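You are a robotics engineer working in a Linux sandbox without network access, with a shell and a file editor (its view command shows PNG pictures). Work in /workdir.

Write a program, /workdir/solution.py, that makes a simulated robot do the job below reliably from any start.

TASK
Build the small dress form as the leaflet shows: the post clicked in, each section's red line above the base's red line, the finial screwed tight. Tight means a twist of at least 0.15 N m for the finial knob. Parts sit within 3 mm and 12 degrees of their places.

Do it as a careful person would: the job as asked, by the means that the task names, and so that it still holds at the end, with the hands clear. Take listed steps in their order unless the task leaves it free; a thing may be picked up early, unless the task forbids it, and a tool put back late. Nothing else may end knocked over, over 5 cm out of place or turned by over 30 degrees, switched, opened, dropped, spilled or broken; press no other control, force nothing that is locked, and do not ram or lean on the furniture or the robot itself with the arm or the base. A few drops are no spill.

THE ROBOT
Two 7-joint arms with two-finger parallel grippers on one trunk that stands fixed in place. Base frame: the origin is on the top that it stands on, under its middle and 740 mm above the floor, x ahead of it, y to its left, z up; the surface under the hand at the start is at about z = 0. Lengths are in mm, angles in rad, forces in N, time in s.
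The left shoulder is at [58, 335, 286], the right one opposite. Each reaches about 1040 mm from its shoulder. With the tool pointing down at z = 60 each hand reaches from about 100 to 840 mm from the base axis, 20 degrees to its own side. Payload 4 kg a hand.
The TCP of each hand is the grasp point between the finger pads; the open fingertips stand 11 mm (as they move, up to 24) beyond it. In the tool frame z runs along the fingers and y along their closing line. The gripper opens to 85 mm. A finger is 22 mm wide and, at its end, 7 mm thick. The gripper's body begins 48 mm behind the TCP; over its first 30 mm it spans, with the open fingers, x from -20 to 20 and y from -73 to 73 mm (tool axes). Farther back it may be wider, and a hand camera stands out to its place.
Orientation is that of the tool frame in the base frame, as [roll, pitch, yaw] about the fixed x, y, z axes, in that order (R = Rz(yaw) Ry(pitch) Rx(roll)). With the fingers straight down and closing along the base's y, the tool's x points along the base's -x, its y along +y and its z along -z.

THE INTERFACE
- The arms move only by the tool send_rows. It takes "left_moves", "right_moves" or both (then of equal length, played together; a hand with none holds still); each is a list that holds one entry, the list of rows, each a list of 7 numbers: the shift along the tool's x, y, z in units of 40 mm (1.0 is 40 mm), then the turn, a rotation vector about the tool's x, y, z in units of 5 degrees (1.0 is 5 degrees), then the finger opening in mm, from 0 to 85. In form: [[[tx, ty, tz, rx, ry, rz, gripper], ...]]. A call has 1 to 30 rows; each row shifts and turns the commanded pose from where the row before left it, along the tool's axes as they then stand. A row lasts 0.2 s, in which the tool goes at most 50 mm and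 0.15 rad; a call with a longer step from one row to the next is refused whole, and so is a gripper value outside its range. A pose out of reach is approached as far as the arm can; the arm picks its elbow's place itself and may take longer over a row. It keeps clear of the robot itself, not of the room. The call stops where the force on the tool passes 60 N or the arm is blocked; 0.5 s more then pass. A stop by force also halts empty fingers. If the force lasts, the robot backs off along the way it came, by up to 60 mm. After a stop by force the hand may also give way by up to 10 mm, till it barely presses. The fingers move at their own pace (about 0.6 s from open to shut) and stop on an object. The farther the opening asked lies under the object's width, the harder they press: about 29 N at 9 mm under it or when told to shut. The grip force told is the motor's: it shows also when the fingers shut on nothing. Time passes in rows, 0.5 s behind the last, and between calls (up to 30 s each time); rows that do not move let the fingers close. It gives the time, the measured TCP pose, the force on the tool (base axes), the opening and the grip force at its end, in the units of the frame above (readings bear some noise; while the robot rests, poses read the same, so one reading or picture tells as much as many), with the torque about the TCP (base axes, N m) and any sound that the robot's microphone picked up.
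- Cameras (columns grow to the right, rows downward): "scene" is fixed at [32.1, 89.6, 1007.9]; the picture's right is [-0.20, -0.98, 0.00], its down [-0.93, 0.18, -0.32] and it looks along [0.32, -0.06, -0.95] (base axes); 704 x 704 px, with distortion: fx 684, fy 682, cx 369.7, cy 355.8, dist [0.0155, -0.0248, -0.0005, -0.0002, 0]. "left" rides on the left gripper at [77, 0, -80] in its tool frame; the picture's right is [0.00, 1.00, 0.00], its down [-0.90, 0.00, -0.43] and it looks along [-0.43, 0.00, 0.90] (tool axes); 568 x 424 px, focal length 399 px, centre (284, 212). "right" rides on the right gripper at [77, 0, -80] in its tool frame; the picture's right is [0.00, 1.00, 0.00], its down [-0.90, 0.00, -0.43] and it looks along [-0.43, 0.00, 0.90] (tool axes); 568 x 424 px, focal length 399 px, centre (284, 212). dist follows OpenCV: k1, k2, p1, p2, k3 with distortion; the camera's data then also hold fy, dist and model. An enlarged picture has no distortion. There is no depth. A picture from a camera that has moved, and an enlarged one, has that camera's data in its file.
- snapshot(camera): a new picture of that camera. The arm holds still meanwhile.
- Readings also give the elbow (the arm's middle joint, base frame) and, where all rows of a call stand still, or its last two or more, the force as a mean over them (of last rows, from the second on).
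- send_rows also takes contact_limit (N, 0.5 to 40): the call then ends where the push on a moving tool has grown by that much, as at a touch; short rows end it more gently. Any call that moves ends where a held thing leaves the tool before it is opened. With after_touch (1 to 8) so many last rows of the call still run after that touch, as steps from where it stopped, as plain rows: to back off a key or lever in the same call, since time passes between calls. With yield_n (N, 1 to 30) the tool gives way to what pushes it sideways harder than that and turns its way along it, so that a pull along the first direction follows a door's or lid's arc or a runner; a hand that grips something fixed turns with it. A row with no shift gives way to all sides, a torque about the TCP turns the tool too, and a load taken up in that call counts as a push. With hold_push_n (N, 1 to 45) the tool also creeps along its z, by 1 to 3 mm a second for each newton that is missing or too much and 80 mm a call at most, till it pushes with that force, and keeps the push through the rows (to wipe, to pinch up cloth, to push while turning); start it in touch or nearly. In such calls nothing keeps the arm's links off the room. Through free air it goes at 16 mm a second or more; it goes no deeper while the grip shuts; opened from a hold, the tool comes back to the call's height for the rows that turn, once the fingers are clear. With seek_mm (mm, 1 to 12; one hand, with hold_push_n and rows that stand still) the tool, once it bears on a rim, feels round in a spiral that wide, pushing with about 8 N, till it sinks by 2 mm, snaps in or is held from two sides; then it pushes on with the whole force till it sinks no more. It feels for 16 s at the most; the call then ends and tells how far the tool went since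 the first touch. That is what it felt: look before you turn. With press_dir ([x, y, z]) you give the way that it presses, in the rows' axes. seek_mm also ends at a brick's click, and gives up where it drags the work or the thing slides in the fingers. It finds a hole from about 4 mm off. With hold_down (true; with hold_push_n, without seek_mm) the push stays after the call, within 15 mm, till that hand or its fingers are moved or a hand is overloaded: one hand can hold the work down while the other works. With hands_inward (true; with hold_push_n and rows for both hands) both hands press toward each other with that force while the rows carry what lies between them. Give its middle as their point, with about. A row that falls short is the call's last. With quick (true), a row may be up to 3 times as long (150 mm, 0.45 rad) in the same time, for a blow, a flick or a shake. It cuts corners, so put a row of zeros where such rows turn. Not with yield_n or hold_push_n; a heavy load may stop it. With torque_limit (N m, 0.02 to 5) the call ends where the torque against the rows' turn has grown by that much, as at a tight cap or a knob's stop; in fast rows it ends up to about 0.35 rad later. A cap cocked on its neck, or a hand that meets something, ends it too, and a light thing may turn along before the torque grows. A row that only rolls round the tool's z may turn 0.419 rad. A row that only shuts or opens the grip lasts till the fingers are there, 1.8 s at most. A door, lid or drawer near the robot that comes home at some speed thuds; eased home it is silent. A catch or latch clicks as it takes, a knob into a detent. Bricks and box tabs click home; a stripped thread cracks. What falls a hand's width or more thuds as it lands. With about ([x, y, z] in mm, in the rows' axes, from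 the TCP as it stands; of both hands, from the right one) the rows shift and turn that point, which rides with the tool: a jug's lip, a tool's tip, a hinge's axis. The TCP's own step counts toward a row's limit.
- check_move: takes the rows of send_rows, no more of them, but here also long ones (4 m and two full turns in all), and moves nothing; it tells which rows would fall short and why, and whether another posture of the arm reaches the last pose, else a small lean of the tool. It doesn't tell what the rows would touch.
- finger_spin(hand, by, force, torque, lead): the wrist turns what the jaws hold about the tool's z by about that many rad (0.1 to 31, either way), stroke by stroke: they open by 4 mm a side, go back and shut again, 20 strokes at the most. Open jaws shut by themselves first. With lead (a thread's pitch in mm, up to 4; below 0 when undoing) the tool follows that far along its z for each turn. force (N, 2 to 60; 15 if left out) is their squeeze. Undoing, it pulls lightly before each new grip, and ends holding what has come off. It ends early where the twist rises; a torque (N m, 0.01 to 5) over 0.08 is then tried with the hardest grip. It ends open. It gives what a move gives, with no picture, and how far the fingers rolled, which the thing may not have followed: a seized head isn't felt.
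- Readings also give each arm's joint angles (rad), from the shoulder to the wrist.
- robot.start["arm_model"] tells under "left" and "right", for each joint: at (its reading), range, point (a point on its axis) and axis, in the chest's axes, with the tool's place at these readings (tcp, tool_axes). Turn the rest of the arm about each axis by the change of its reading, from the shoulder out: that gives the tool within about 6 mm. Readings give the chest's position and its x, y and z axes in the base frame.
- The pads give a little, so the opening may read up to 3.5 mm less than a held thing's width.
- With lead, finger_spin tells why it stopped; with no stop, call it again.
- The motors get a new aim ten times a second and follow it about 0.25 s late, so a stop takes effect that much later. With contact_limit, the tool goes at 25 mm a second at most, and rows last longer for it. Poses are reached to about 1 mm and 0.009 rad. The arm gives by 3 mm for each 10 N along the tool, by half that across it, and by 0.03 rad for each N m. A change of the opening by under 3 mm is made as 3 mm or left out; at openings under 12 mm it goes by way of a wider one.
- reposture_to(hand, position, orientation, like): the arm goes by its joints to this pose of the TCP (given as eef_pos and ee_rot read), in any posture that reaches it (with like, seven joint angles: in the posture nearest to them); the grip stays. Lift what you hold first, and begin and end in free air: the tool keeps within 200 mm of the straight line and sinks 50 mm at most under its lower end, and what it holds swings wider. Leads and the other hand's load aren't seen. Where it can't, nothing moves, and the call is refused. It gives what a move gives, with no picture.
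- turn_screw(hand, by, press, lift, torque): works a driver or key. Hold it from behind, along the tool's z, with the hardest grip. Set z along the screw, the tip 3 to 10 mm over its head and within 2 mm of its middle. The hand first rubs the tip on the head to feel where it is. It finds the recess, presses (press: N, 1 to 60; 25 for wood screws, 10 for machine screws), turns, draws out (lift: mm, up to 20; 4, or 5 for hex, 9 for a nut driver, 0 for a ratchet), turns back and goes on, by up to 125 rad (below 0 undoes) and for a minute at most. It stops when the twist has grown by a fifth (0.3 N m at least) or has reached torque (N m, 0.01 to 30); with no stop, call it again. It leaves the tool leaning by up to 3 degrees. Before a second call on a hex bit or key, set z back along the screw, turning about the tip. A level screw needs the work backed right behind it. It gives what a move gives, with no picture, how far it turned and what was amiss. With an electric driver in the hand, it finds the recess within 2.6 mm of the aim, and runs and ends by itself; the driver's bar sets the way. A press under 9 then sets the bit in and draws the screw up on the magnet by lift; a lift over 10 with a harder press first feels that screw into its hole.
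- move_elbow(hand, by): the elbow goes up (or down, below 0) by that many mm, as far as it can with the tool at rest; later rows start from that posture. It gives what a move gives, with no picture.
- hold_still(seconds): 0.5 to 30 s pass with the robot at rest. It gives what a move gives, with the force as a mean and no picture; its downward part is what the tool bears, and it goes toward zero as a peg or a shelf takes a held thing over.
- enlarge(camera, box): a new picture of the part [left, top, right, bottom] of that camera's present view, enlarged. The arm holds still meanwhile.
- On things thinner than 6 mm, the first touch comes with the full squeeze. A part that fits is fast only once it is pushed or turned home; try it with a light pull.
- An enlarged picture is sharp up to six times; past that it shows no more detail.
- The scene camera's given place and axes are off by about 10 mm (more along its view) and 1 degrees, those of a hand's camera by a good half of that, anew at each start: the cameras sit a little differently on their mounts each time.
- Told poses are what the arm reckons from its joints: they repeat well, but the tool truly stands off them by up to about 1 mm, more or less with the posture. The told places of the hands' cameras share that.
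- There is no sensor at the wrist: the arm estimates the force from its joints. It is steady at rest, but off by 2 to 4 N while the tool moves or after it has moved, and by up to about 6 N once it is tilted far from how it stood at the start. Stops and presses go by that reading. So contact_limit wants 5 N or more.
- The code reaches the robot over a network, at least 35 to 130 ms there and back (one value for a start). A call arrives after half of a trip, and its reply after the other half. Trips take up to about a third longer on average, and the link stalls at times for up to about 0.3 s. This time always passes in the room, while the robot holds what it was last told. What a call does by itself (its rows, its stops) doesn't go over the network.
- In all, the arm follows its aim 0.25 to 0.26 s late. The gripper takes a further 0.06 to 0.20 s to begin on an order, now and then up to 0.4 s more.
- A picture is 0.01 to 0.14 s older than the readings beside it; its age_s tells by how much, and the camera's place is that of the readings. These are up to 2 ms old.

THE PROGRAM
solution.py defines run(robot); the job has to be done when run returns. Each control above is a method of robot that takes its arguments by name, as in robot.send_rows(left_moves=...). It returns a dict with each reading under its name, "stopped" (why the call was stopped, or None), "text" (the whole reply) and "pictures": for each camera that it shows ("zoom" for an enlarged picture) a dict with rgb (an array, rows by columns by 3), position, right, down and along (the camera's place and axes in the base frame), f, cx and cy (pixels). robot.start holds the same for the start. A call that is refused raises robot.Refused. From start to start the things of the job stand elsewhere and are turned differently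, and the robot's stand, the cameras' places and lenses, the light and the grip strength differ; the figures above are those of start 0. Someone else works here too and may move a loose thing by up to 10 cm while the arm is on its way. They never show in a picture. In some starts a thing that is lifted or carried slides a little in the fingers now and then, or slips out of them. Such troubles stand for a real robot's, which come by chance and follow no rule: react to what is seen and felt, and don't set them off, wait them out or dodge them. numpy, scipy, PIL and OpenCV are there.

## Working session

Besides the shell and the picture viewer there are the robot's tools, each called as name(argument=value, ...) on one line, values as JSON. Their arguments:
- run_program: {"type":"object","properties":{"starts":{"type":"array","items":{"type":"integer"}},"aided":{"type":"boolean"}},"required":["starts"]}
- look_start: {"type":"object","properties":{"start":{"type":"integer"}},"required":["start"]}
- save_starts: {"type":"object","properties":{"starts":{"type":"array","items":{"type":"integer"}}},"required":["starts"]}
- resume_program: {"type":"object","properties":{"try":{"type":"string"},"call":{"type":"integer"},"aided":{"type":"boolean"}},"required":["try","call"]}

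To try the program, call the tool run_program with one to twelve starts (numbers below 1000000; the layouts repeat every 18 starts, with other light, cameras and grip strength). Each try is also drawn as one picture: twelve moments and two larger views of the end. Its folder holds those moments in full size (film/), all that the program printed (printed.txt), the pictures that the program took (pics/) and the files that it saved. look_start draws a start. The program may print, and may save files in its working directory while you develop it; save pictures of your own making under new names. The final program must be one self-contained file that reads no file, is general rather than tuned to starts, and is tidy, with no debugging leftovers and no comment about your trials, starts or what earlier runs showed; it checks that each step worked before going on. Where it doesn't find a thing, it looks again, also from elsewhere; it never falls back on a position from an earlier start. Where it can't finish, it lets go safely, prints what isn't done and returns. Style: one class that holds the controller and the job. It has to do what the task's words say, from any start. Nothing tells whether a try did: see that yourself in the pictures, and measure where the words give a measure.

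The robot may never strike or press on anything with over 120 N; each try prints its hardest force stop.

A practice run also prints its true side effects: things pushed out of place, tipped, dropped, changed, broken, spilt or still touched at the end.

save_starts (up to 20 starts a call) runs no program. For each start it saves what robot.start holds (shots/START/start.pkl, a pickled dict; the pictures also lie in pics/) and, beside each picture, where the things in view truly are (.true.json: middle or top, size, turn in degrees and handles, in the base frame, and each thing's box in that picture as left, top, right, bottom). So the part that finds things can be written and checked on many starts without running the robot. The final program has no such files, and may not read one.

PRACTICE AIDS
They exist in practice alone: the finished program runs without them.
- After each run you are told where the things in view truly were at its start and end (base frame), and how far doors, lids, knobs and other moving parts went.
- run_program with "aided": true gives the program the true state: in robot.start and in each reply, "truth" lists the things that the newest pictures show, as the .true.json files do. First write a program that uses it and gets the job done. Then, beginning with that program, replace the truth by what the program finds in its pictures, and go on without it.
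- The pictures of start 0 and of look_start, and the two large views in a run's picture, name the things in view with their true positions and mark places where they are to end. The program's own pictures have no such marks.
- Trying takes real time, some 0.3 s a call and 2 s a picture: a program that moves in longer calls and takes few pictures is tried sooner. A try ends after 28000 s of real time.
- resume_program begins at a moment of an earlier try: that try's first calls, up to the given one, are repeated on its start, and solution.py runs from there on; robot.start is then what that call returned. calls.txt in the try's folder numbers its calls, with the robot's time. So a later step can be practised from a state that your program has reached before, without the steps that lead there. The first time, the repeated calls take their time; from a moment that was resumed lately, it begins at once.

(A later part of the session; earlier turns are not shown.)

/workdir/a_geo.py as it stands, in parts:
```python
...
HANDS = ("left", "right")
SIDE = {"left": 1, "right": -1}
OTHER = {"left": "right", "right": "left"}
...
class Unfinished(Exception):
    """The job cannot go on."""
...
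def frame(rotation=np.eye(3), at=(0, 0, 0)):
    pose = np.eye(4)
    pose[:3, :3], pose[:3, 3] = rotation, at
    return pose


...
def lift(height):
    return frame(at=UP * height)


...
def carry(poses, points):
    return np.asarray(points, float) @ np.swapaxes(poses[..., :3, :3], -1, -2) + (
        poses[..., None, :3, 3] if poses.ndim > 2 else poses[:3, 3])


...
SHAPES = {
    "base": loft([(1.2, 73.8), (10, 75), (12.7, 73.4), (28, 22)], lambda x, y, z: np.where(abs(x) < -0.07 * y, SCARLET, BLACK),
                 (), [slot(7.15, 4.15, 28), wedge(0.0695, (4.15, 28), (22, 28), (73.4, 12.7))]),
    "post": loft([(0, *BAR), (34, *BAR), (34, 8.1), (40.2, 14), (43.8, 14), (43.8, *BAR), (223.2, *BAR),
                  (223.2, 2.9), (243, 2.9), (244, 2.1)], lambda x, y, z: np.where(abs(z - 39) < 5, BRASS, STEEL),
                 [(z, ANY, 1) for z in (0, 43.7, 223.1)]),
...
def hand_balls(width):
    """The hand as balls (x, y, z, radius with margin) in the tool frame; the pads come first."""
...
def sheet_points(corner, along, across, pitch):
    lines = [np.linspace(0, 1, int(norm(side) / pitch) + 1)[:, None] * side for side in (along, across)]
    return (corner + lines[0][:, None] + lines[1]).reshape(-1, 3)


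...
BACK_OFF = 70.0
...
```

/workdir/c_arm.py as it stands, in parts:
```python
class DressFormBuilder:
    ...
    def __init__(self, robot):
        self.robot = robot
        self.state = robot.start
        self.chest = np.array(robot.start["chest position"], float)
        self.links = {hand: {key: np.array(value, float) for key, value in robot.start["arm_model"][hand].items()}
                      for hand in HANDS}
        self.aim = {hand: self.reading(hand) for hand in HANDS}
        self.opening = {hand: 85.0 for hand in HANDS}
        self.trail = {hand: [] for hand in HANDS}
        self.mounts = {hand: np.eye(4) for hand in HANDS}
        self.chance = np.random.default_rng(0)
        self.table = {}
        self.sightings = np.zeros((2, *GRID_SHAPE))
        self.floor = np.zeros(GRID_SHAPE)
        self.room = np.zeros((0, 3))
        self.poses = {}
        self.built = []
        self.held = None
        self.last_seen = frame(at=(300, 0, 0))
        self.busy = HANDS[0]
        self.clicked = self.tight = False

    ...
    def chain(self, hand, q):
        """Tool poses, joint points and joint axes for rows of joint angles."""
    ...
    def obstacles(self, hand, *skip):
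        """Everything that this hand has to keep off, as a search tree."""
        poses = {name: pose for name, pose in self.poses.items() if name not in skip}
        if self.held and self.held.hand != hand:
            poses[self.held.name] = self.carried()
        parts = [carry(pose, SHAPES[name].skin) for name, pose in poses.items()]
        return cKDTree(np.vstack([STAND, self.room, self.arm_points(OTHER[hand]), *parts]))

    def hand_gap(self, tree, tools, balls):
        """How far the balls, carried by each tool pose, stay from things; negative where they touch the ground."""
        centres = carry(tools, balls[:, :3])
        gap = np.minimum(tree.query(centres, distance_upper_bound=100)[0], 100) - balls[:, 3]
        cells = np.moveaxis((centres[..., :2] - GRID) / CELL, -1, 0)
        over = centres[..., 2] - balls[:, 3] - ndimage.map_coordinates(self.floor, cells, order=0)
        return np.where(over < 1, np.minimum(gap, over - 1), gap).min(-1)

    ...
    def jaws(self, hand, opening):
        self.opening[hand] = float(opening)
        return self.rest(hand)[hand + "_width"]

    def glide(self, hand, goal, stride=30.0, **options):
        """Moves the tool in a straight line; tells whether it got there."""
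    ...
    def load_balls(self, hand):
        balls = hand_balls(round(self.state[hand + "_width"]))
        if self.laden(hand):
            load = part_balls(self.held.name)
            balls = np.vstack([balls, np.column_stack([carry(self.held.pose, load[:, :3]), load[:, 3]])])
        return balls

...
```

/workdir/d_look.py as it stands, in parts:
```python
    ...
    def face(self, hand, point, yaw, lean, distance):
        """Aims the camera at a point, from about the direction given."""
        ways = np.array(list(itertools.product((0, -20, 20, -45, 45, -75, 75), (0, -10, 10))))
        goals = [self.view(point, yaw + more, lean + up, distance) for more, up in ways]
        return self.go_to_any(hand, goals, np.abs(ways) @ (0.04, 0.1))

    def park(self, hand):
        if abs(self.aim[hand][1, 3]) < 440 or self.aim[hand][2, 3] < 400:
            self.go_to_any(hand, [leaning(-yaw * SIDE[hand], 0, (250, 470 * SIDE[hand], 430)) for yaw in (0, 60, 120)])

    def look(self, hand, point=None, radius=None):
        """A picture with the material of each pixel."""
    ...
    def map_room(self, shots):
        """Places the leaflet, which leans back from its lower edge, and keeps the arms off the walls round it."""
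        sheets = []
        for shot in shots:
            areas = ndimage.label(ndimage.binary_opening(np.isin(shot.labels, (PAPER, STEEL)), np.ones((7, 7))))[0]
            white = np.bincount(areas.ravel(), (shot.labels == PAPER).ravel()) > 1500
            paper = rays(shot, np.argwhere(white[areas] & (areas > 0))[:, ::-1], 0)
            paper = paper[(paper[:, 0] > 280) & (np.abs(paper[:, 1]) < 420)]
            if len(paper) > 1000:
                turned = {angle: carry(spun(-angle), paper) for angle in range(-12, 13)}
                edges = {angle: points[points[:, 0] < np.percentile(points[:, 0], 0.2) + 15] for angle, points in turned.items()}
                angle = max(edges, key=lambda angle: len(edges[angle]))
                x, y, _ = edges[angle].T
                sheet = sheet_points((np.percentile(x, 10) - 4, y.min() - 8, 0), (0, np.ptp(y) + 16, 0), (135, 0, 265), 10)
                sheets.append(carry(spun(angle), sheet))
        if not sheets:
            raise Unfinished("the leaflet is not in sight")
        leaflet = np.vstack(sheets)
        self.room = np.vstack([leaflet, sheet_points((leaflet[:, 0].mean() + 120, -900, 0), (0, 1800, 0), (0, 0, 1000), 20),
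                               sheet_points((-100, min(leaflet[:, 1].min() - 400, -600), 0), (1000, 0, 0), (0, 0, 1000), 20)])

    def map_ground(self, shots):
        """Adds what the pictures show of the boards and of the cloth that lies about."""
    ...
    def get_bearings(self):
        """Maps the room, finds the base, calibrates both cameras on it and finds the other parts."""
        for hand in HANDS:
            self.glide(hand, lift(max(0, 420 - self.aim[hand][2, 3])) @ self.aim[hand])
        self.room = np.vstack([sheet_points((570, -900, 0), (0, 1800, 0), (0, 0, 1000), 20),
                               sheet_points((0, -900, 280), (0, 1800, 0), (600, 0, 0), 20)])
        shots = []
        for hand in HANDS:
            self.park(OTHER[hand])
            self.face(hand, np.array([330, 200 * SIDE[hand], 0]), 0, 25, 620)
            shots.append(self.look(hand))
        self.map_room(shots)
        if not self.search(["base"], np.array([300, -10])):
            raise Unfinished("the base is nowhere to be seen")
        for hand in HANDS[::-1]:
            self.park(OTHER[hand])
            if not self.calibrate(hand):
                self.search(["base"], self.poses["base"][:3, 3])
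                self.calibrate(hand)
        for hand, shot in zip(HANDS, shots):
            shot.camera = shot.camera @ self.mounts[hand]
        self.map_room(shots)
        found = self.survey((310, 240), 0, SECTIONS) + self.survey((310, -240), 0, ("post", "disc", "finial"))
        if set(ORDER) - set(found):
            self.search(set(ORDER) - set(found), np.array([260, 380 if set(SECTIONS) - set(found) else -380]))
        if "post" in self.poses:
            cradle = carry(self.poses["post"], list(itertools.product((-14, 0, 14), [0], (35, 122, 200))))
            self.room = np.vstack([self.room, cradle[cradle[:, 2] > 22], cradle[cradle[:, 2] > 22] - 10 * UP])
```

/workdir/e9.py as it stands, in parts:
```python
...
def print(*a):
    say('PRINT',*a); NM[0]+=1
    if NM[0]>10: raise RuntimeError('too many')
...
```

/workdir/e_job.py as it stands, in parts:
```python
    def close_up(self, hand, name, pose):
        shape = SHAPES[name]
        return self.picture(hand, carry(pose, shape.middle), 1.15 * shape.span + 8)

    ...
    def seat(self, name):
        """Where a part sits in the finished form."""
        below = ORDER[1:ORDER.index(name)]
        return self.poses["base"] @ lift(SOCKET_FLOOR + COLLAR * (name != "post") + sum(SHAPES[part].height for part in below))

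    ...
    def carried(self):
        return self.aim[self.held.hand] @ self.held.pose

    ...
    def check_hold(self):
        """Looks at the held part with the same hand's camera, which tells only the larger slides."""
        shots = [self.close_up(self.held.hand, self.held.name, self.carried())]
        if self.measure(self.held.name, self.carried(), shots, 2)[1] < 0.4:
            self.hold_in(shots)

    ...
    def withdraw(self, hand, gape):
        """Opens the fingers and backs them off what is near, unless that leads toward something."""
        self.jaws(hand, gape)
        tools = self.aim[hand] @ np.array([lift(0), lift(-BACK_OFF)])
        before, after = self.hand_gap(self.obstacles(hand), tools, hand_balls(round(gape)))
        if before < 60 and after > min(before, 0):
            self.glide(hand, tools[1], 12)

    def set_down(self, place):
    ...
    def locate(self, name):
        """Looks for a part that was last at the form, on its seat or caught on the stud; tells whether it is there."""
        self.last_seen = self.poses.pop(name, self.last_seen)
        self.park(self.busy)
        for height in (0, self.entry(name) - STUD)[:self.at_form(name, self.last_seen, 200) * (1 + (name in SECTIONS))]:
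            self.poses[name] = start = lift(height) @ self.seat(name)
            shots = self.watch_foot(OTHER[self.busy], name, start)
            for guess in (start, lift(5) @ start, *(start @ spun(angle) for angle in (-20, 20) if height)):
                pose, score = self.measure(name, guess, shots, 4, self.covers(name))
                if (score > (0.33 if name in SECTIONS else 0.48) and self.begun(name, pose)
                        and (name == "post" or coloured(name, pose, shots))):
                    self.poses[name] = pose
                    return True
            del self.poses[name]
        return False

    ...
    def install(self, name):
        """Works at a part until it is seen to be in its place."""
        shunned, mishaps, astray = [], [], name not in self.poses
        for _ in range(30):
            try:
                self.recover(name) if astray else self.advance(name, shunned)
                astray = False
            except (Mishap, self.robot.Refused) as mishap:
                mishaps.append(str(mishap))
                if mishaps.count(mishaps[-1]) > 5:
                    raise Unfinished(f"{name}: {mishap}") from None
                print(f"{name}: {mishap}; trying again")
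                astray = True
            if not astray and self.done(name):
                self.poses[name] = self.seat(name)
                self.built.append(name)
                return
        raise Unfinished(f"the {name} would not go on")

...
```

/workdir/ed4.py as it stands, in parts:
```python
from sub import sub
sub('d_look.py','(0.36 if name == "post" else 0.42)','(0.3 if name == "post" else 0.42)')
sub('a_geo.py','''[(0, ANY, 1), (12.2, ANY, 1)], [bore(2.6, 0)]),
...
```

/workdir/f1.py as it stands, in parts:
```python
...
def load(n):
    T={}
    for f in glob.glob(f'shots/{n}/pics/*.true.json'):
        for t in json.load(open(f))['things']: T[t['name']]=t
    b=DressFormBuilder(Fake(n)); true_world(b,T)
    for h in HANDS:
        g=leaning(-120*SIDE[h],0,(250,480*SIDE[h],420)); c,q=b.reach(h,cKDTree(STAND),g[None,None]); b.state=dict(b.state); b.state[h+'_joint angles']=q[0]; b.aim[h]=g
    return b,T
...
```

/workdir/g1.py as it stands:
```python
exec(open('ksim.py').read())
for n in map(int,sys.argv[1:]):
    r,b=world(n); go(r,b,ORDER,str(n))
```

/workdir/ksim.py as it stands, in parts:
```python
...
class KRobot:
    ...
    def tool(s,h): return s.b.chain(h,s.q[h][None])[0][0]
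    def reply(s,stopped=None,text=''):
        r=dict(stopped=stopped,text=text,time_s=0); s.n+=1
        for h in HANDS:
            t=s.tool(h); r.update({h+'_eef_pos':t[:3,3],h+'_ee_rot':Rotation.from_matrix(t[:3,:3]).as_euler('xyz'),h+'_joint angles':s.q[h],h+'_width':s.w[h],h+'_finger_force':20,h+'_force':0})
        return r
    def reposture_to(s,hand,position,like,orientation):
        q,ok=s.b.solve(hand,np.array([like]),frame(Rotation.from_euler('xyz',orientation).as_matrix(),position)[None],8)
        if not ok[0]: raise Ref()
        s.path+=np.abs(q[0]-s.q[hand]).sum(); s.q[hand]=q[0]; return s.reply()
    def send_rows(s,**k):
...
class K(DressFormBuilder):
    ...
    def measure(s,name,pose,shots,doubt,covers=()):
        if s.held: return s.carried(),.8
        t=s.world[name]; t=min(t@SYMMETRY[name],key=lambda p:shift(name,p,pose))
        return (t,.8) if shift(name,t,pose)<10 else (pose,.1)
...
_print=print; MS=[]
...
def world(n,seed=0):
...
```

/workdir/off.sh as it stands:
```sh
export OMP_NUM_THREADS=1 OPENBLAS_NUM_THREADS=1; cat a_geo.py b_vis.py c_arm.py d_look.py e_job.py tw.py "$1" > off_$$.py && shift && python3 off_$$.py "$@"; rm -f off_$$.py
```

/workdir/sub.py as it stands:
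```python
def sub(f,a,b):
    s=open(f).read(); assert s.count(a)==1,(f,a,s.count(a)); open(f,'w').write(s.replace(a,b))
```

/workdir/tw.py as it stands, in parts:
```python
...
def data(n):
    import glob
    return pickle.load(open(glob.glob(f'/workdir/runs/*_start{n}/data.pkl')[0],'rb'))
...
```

View /workdir/runs/044_start62/log0.png

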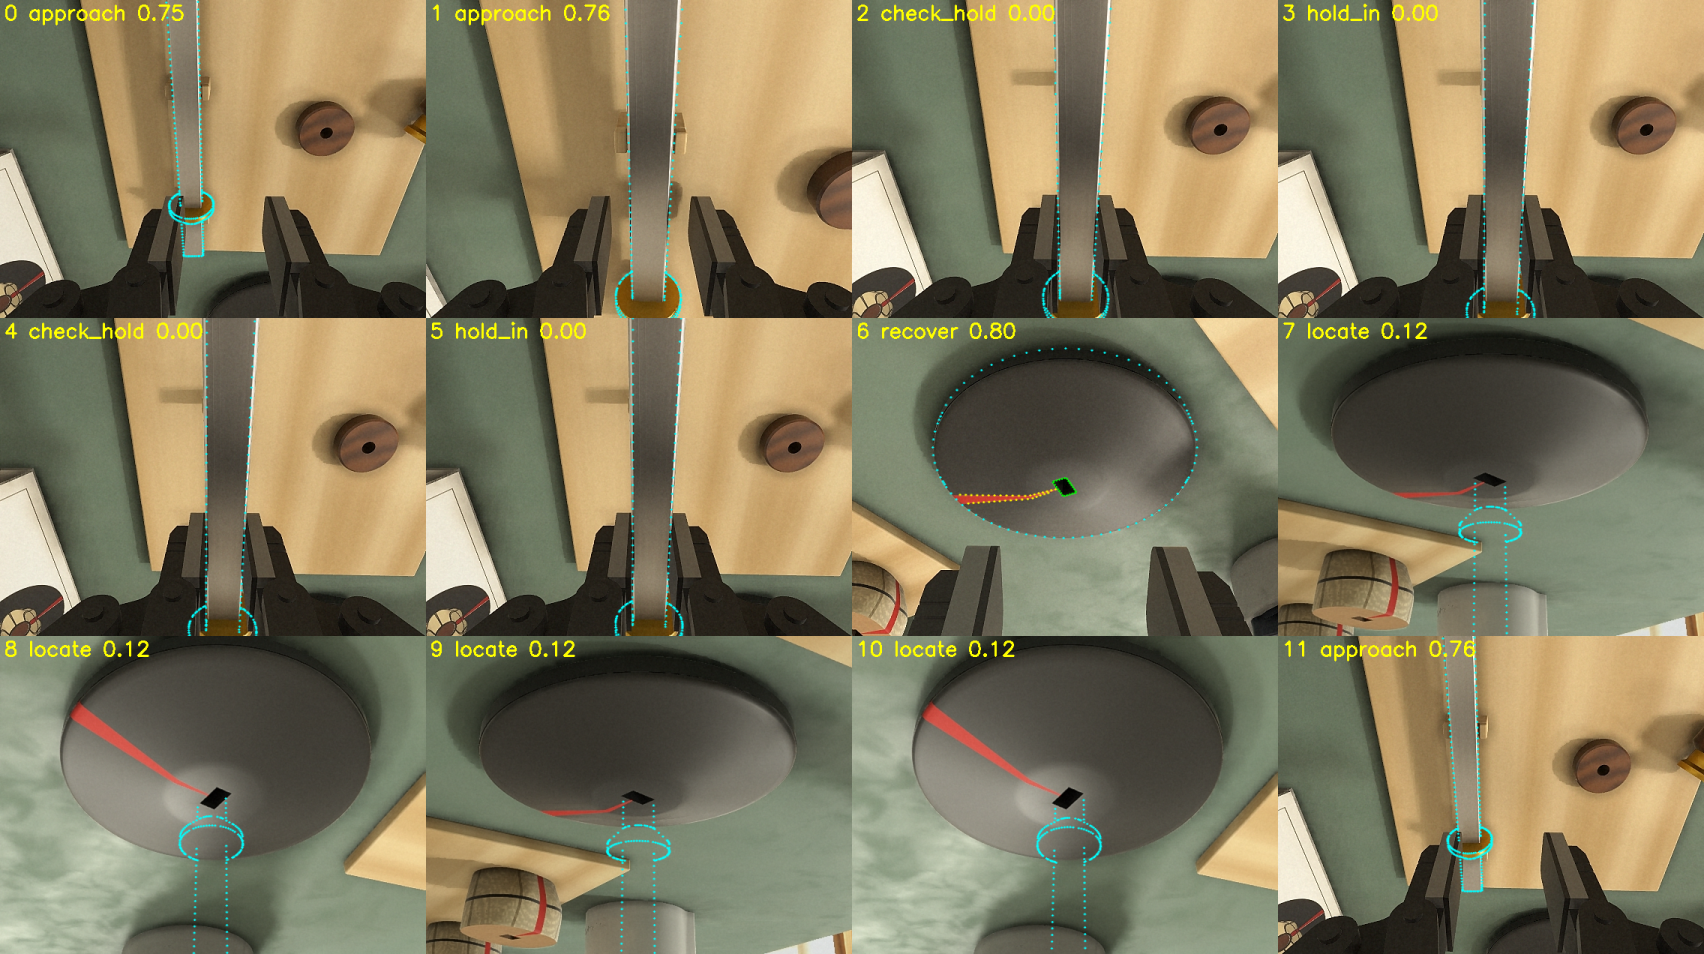

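```bash
cd /workdir; grep -h -A1 "check_hold" runs/04[14]_start*/trace.txt | grep -B1 "hold_in" | grep -v "^--" | cut -c1-140
```

```text
    fit 76 check_hold finial 1 0.26 [-0.54 -0.18  0.16  0.98  0.16  0.  ] [ 252.5 -211.8   82.9] tilt 77.7 yaw -9.2
    fit 77 hold_in finial 1 0.92 [ 4.14 -0.11  0.93 -0.91  5.66  0.  ] [ 254.3 -212.2   78.4] tilt 83.0 yaw 4.0
    fit 2 check_hold post 1 0.00 [ 0.19  0.23 -0.11 -0.12  0.13  0.19] [ 296.2 -190.5   88.4] tilt 89.7 yaw 179.6
    fit 3 hold_in post 1 0.00 [  0.37   6.1   -2.16 -10.88   0.85  -0.13] [ 296.  -188.3   79.9] tilt 100.5 yaw 178.9
    fit 4 check_hold post 1 0.00 [0. 0. 0. 0. 0. 0.] [ 296.  -188.2   80.1] tilt 100.5 yaw 178.9
    fit 5 hold_in post 1 0.00 [ 0.11  0.82  0.83  0.96 -0.1  -0.07] [ 296.  -188.9   79.4] tilt 99.5 yaw 179.0
    fit 13 check_hold post 1 0.00 [ 0.16 -0.44  0.09 -0.11  0.46  0.17] [ 295.8 -192.3   88.2] tilt 89.7 yaw 179.7
    fit 14 hold_in post 1 0.00 [  0.5    5.71  -1.73 -10.63   0.9   -0.32] [ 295.6 -190.3   79.5] tilt 100.3 yaw 179.3
    fit 15 check_hold post 1 0.00 [ 0.  0.  0. -0. -0.  0.] [ 295.5 -190.3   79.2] tilt 100.3 yaw 179.3
    fit 16 hold_in post 1 0.00 [-0.   -0.34 -0.07  0.68 -0.02 -0.03] [ 295.5 -190.3   79.7] tilt 99.6 yaw 179.3
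    fit 30 check_hold post 1 0.00 [ 0. -0. -0.  0.  0. -0.] [ 294.8 -192.    88.5] tilt 90.3 yaw -179.6
    fit 31 hold_in post 1 0.84 [ 0.82  1.94 -1.06 -0.44  0.35  0.17] [ 294.2 -191.    86.4] tilt 90.8 yaw 180.0
    fit 28 check_hold waist 1 0.17 [-0.12 -0.5  -0.07 -1.62  0.15 -1.5 ] [374.8 175.3  92.4] tilt 1.5 yaw 175.7
    fit 29 hold_in waist 1 0.69 [ -4.5   -1.58 -16.8   -1.81 -12.87  -1.12] [379.7 176.1  75.6] tilt 13.0 yaw 176.3
```

```bash
cd /workdir; cat > ed6.py <<'EOF'
from sub import sub
sub('c_arm.py','''        """Everything that this hand has to keep off, as a search tree."""
        poses = {name: pose for name, pose in self.poses.items() if name not in skip}
        if self.held and self.held.hand != hand:
            poses[self.held.name] = self.carried()
        parts = [carry(pose, SHAPES[name].skin) for name, pose in poses.items()]
''','''        """Everything that this hand has to keep off, as a search tree; a part that is lost may be on the form."""
        poses = dict(self.poses)
        if self.held and self.held.hand != hand:
            poses[self.held.name] = self.carried()
        elif self.current and not self.held:
            poses.setdefault(self.current, self.seat(self.current))
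        parts = [carry(pose, SHAPES[name].skin) for name, pose in poses.items() if name not in skip]
''')
sub('c_arm.py','''        self.held = None
        self.last_seen''','''        self.current = self.held = None
        self.last_seen''')
sub('e_job.py','''        self.last_seen = self.poses.pop(name, self.last_seen)
        self.park(self.busy)
''','''        self.park(self.busy)
        self.last_seen = self.poses.pop(name, self.last_seen)
''')
sub('e_job.py','''        shunned, mishaps, astray = [], [], name not in self.poses
''','''        self.current, shunned, mishaps, astray = name, [], [], name not in self.poses
''')
sub('e_job.py','''        """Looks at the held part with the same hand's camera, which tells only the larger slides."""
        shots = [self.close_up(self.held.hand, self.held.name, self.carried())]
        if self.measure(self.held.name, self.carried(), shots, 2)[1] < 0.4:
''','''        """Looks at the held part with the same hand's camera, which tells the larger slides if enough of it shows."""
        shots = [self.close_up(self.held.hand, self.held.name, self.carried())]
        if 0 < self.measure(self.held.name, self.carried(), shots, 2)[1] < 0.4:
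''')
sub('e_job.py','''        """Opens the fingers and backs them off what is near, unless that leads toward something."""
        self.jaws(hand, gape)
        tools = self.aim[hand] @ np.array([lift(0), lift(-BACK_OFF)])
        before, after = self.hand_gap(self.obstacles(hand), tools, hand_balls(round(gape)))
        if before < 60 and after > min(before, 0):
            self.glide(hand, tools[1], 12)
''','''        """Opens the fingers and takes them off what is near: straight back, or also upward where that is clearer."""
        self.jaws(hand, gape)
        ways = np.array([(BACK_OFF, 0), (BACK_OFF, 30), (50, 0), (50, 50), (30, 90), (0, 180)])
        ends = np.array([lift(up) @ self.aim[hand] @ lift(-back) for back, up in ways])
        gaps = self.hand_gap(self.obstacles(hand), np.linspace(self.aim[hand], ends, 12), hand_balls(round(gape)))
        best = np.argmax(np.minimum(gaps[-1], 10) + 2 * np.minimum(gaps.min(0), 0) - np.arange(len(ways)))
        if gaps[0, best] < 60 and gaps[-1, best] > min(gaps[0, best], 0):
            self.glide(hand, ends[best], 12)
''')
EOF
python3 ed6.py
cat > f32.py <<'EOF'
exec(open('ksim.py').read())
r=KRobot(5); b=K(r); r.b=b
vars(b).update(pickle.load(open('runs/044_start59/state_post.pkl','rb')))
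r.q['right']=np.array([1.625, 0.88, 0.328, 1.573, 0.126, 1.438, 0.471]); r.q['left']=np.array([-0.775, -0.178, -0.099, 1.621, -0.017, 1.698, 0.677]); b.state=r.reply(); b.aim={h:r.tool(h) for h in HANDS}
b.aim['right']=frame(Rotation.from_euler('xyz',[-3.138, 0.808, 1.852]).as_matrix(),[193.1, -24.7, 106.9])
b.poses['post']=b.seat('post'); b.current='post'
ways = np.array([(BACK_OFF, 0), (BACK_OFF, 30), (50, 0), (50, 50), (30, 90), (0, 180)])
ends = np.array([lift(up) @ b.aim['right'] @ lift(-back) for back, up in ways])
_print(b.hand_gap(b.obstacles('right'), np.linspace(b.aim['right'], ends, 12), hand_balls(32)).T)
bl=hand_balls(32); c=carry(ends[0],bl[:,:3]); t=b.obstacles('right'); d,i=t.query(c); k=(d-bl[:,3]).argmin(); _print(bl[k],c[k],t.data[i[k]])
EOF
sh off.sh f32.py
```

```text
[[ 8.72  9.06 10.05 12.27 15.26 18.88 20.84 16.29 11.76  6.33  1.11 -3.86]
 [ 8.72  9.08 10.05 12.24 15.29 18.83 18.92 13.72  9.22  5.55  2.89 -0.73]
 [ 8.72  8.82  9.4  10.32 11.88 13.92 16.29 18.88 21.62 18.86 15.67 12.54]
 [ 8.72  8.83  9.4  10.3  11.9  13.88 16.28 18.84 19.78 17.79 15.05  9.96]
 [ 8.72  8.81  8.89  9.3   9.7  10.29 11.19 12.24 13.44 14.84 16.25 17.78]
 [ 8.72  8.76  8.72  8.78  8.71  8.8   8.71  8.79  8.72 10.63 13.72 20.25]]
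[   0.    0. -310.   56.] [118.18 239.59 369.46] [ 89.61 282.86 374.91]
```

```bash
cd /workdir; python3 - <<'EOF'
from sub import sub
sub('ksim.py','''        s.path+=np.abs(q[0]-s.q[hand]).sum(); s.q[hand]=q[0]; return s.reply()''','''        b=s.b
        if hasattr(b,'world'):
            pts=np.vstack([carry(p,SHAPES[n].skin) for n,p in b.world.items() if not(b.held and b.held.name==n and b.held.hand==hand) for p in [b.carried() if b.held and b.held.name==n else p]])
            g=b.hand_gap(cKDTree(pts),b.chain(hand,np.linspace(s.q[hand],q[0],40))[0],b.load_balls(hand)).min()
            if g<8: MS.append(f'NEAR {g:.0f} {b.current} {sys._getframe(1).f_code.co_name}')
        s.path+=np.abs(q[0]-s.q[hand]).sum(); s.q[hand]=q[0]; return s.reply()''')
EOF
(sh off.sh g1.py 0 1 2 3 4 5 6 7 8 > v/g1a.txt 2>&1 &) ; sleep 1; timeout 560 sh off.sh g1.py 9 10 11 12 13 14 15 16 17 > v/g1b.txt 2>&1; cat v/g1a.txt v/g1b.txt
```

```text
0 ok legs 10 calls 408 path 306 short 0 cpu 133 []
1 ok legs 8 calls 415 path 341 short 0 cpu 142 []
2 ok legs 8 calls 364 path 296 short 0 cpu 124 []
9 ok legs 9 calls 395 path 317 short 0 cpu 160 []
10 ok legs 11 calls 456 path 322 short 0 cpu 152 []
11 ok legs 9 calls 389 path 322 short 0 cpu 146 []
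```

```bash
cd /workdir; pkill -f off_; rm -f off_*.py; cat v/g1a.txt; cat > ed7.py <<'EOF'
from sub import sub
sub('d_look.py','''        """Places the leaflet, which leans back from its lower edge, and keeps the arms off the walls round it."""''',
'''        """Places the leaflet, which leans back from its lower edge, and the walls round it; tells whether it shows."""''')
sub('d_look.py','''        if not sheets:
            raise Unfinished("the leaflet is not in sight")
        leaflet = np.vstack(sheets)
        self.room = np.vstack([leaflet, sheet_points((leaflet[:, 0].mean() + 120, -900, 0), (0, 1800, 0), (0, 0, 1000), 20),
                               sheet_points((-100, min(leaflet[:, 1].min() - 400, -600), 0), (1000, 0, 0), (0, 0, 1000), 20)])
''','''        if not sheets:
            return False
        leaflet = np.vstack(sheets)
        self.room = np.vstack([leaflet, sheet_points((leaflet[:, 0].mean() + 120, -900, 0), (0, 1800, 0), (0, 0, 1000), 20),
                               sheet_points((-100, min(leaflet[:, 1].min() - 400, -600), 0), (1000, 0, 0), (0, 0, 1000), 20)])
        return True
''')
sub('d_look.py','''        shots = []
        for hand in HANDS:
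            self.park(OTHER[hand])
            self.face(hand, np.array([330, 200 * SIDE[hand], 0]), 0, 25, 620)
            shots.append(self.look(hand))
        self.map_room(shots)
''','''        for ahead, aside in ((330, 200), (400, 80), (400, 320)):
            shots = []
            for hand in HANDS:
                self.park(OTHER[hand])
                self.face(hand, np.array([ahead, aside * SIDE[hand], 0]), 0, 25, 620)
                shots.append(self.look(hand))
            if self.map_room(shots):
                break
        else:
            raise Unfinished("the leaflet is nowhere to be seen")
''')
EOF
python3 ed7.py
cat > lint.py <<'EOF'
import ast,sys,collections,re
src=open(sys.argv[1]).read(); t=ast.parse(src)
loads=collections.Counter(n.id for n in ast.walk(t) if isinstance(n,ast.Name) and isinstance(n.ctx,ast.Load))
attrs=collections.Counter(n.attr for n in ast.walk(t) if isinstance(n,ast.Attribute) and isinstance(n.ctx,ast.Load))
for n in t.body:
    if isinstance(n,(ast.FunctionDef,ast.ClassDef)) and not loads[n.name]: print('unused',n.name)
    if isinstance(n,ast.Assign):
        for x in ast.walk(n.targets[0]):
            if isinstance(x,ast.Name) and not loads[x.id]: print('unused',x.id)
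    if isinstance(n,(ast.Import,ast.ImportFrom)):
        for a in n.names:
            if not loads[a.asname or a.name]: print('unused import',a.name)
    if isinstance(n,ast.ClassDef):
        for m in n.body:
            if isinstance(m,ast.FunctionDef) and not attrs[m.name]: print('unused method',m.name)
for f in ast.walk(t):
    if isinstance(f,ast.FunctionDef):
        l={n.id for n in ast.walk(f) if isinstance(n,ast.Name) and isinstance(n.ctx,ast.Load)}
        s={n.id for n in ast.walk(f) if isinstance(n,ast.Name) and isinstance(n.ctx,ast.Store)}|{a.arg for a in f.args.args}
        if s-l-{'_','self'}: print(f.name,'unused',s-l-{'_','self'})
for n in ast.walk(t):
    if isinstance(n,ast.Attribute) and isinstance(n.ctx,ast.Store) and not attrs[n.attr]: print('attr never read',n.attr)
    if isinstance(n,ast.Call) and getattr(n.func,'id','')=='SimpleNamespace':
        for k in n.keywords:
            if not attrs[k.arg]: print('field never read',k.arg)
L=src.split('\n'); print(len(L),'lines; widths',collections.Counter(min(len(l)//10*10,130) for l in L if len(l)>=100))
EOF
cat a_geo.py b_vis.py c_arm.py d_look.py e_job.py > v/all.py; python3 lint.py v/all.py
```

```text
0 ok legs 10 calls 408 path 306 short 0 cpu 133 []
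1 ok legs 8 calls 415 path 341 short 0 cpu 142 []
2 ok legs 8 calls 364 path 296 short 0 cpu 124 []
Terminated                 python3 off_$$.py "$@"
unused DressFormBuilder
unused method __init__
unused method build
1632 lines; widths Counter({110: 114, 100: 97, 120: 46, 130: 12})
```

```bash
cd /workdir; sh mk.sh e8.py; python3 -c "import ast;ast.parse(open('solution.py').read())"; mkdir -p bak49; cp a_geo.py b_vis.py c_arm.py d_look.py e_job.py bak49/
```

```text
(no output)
```

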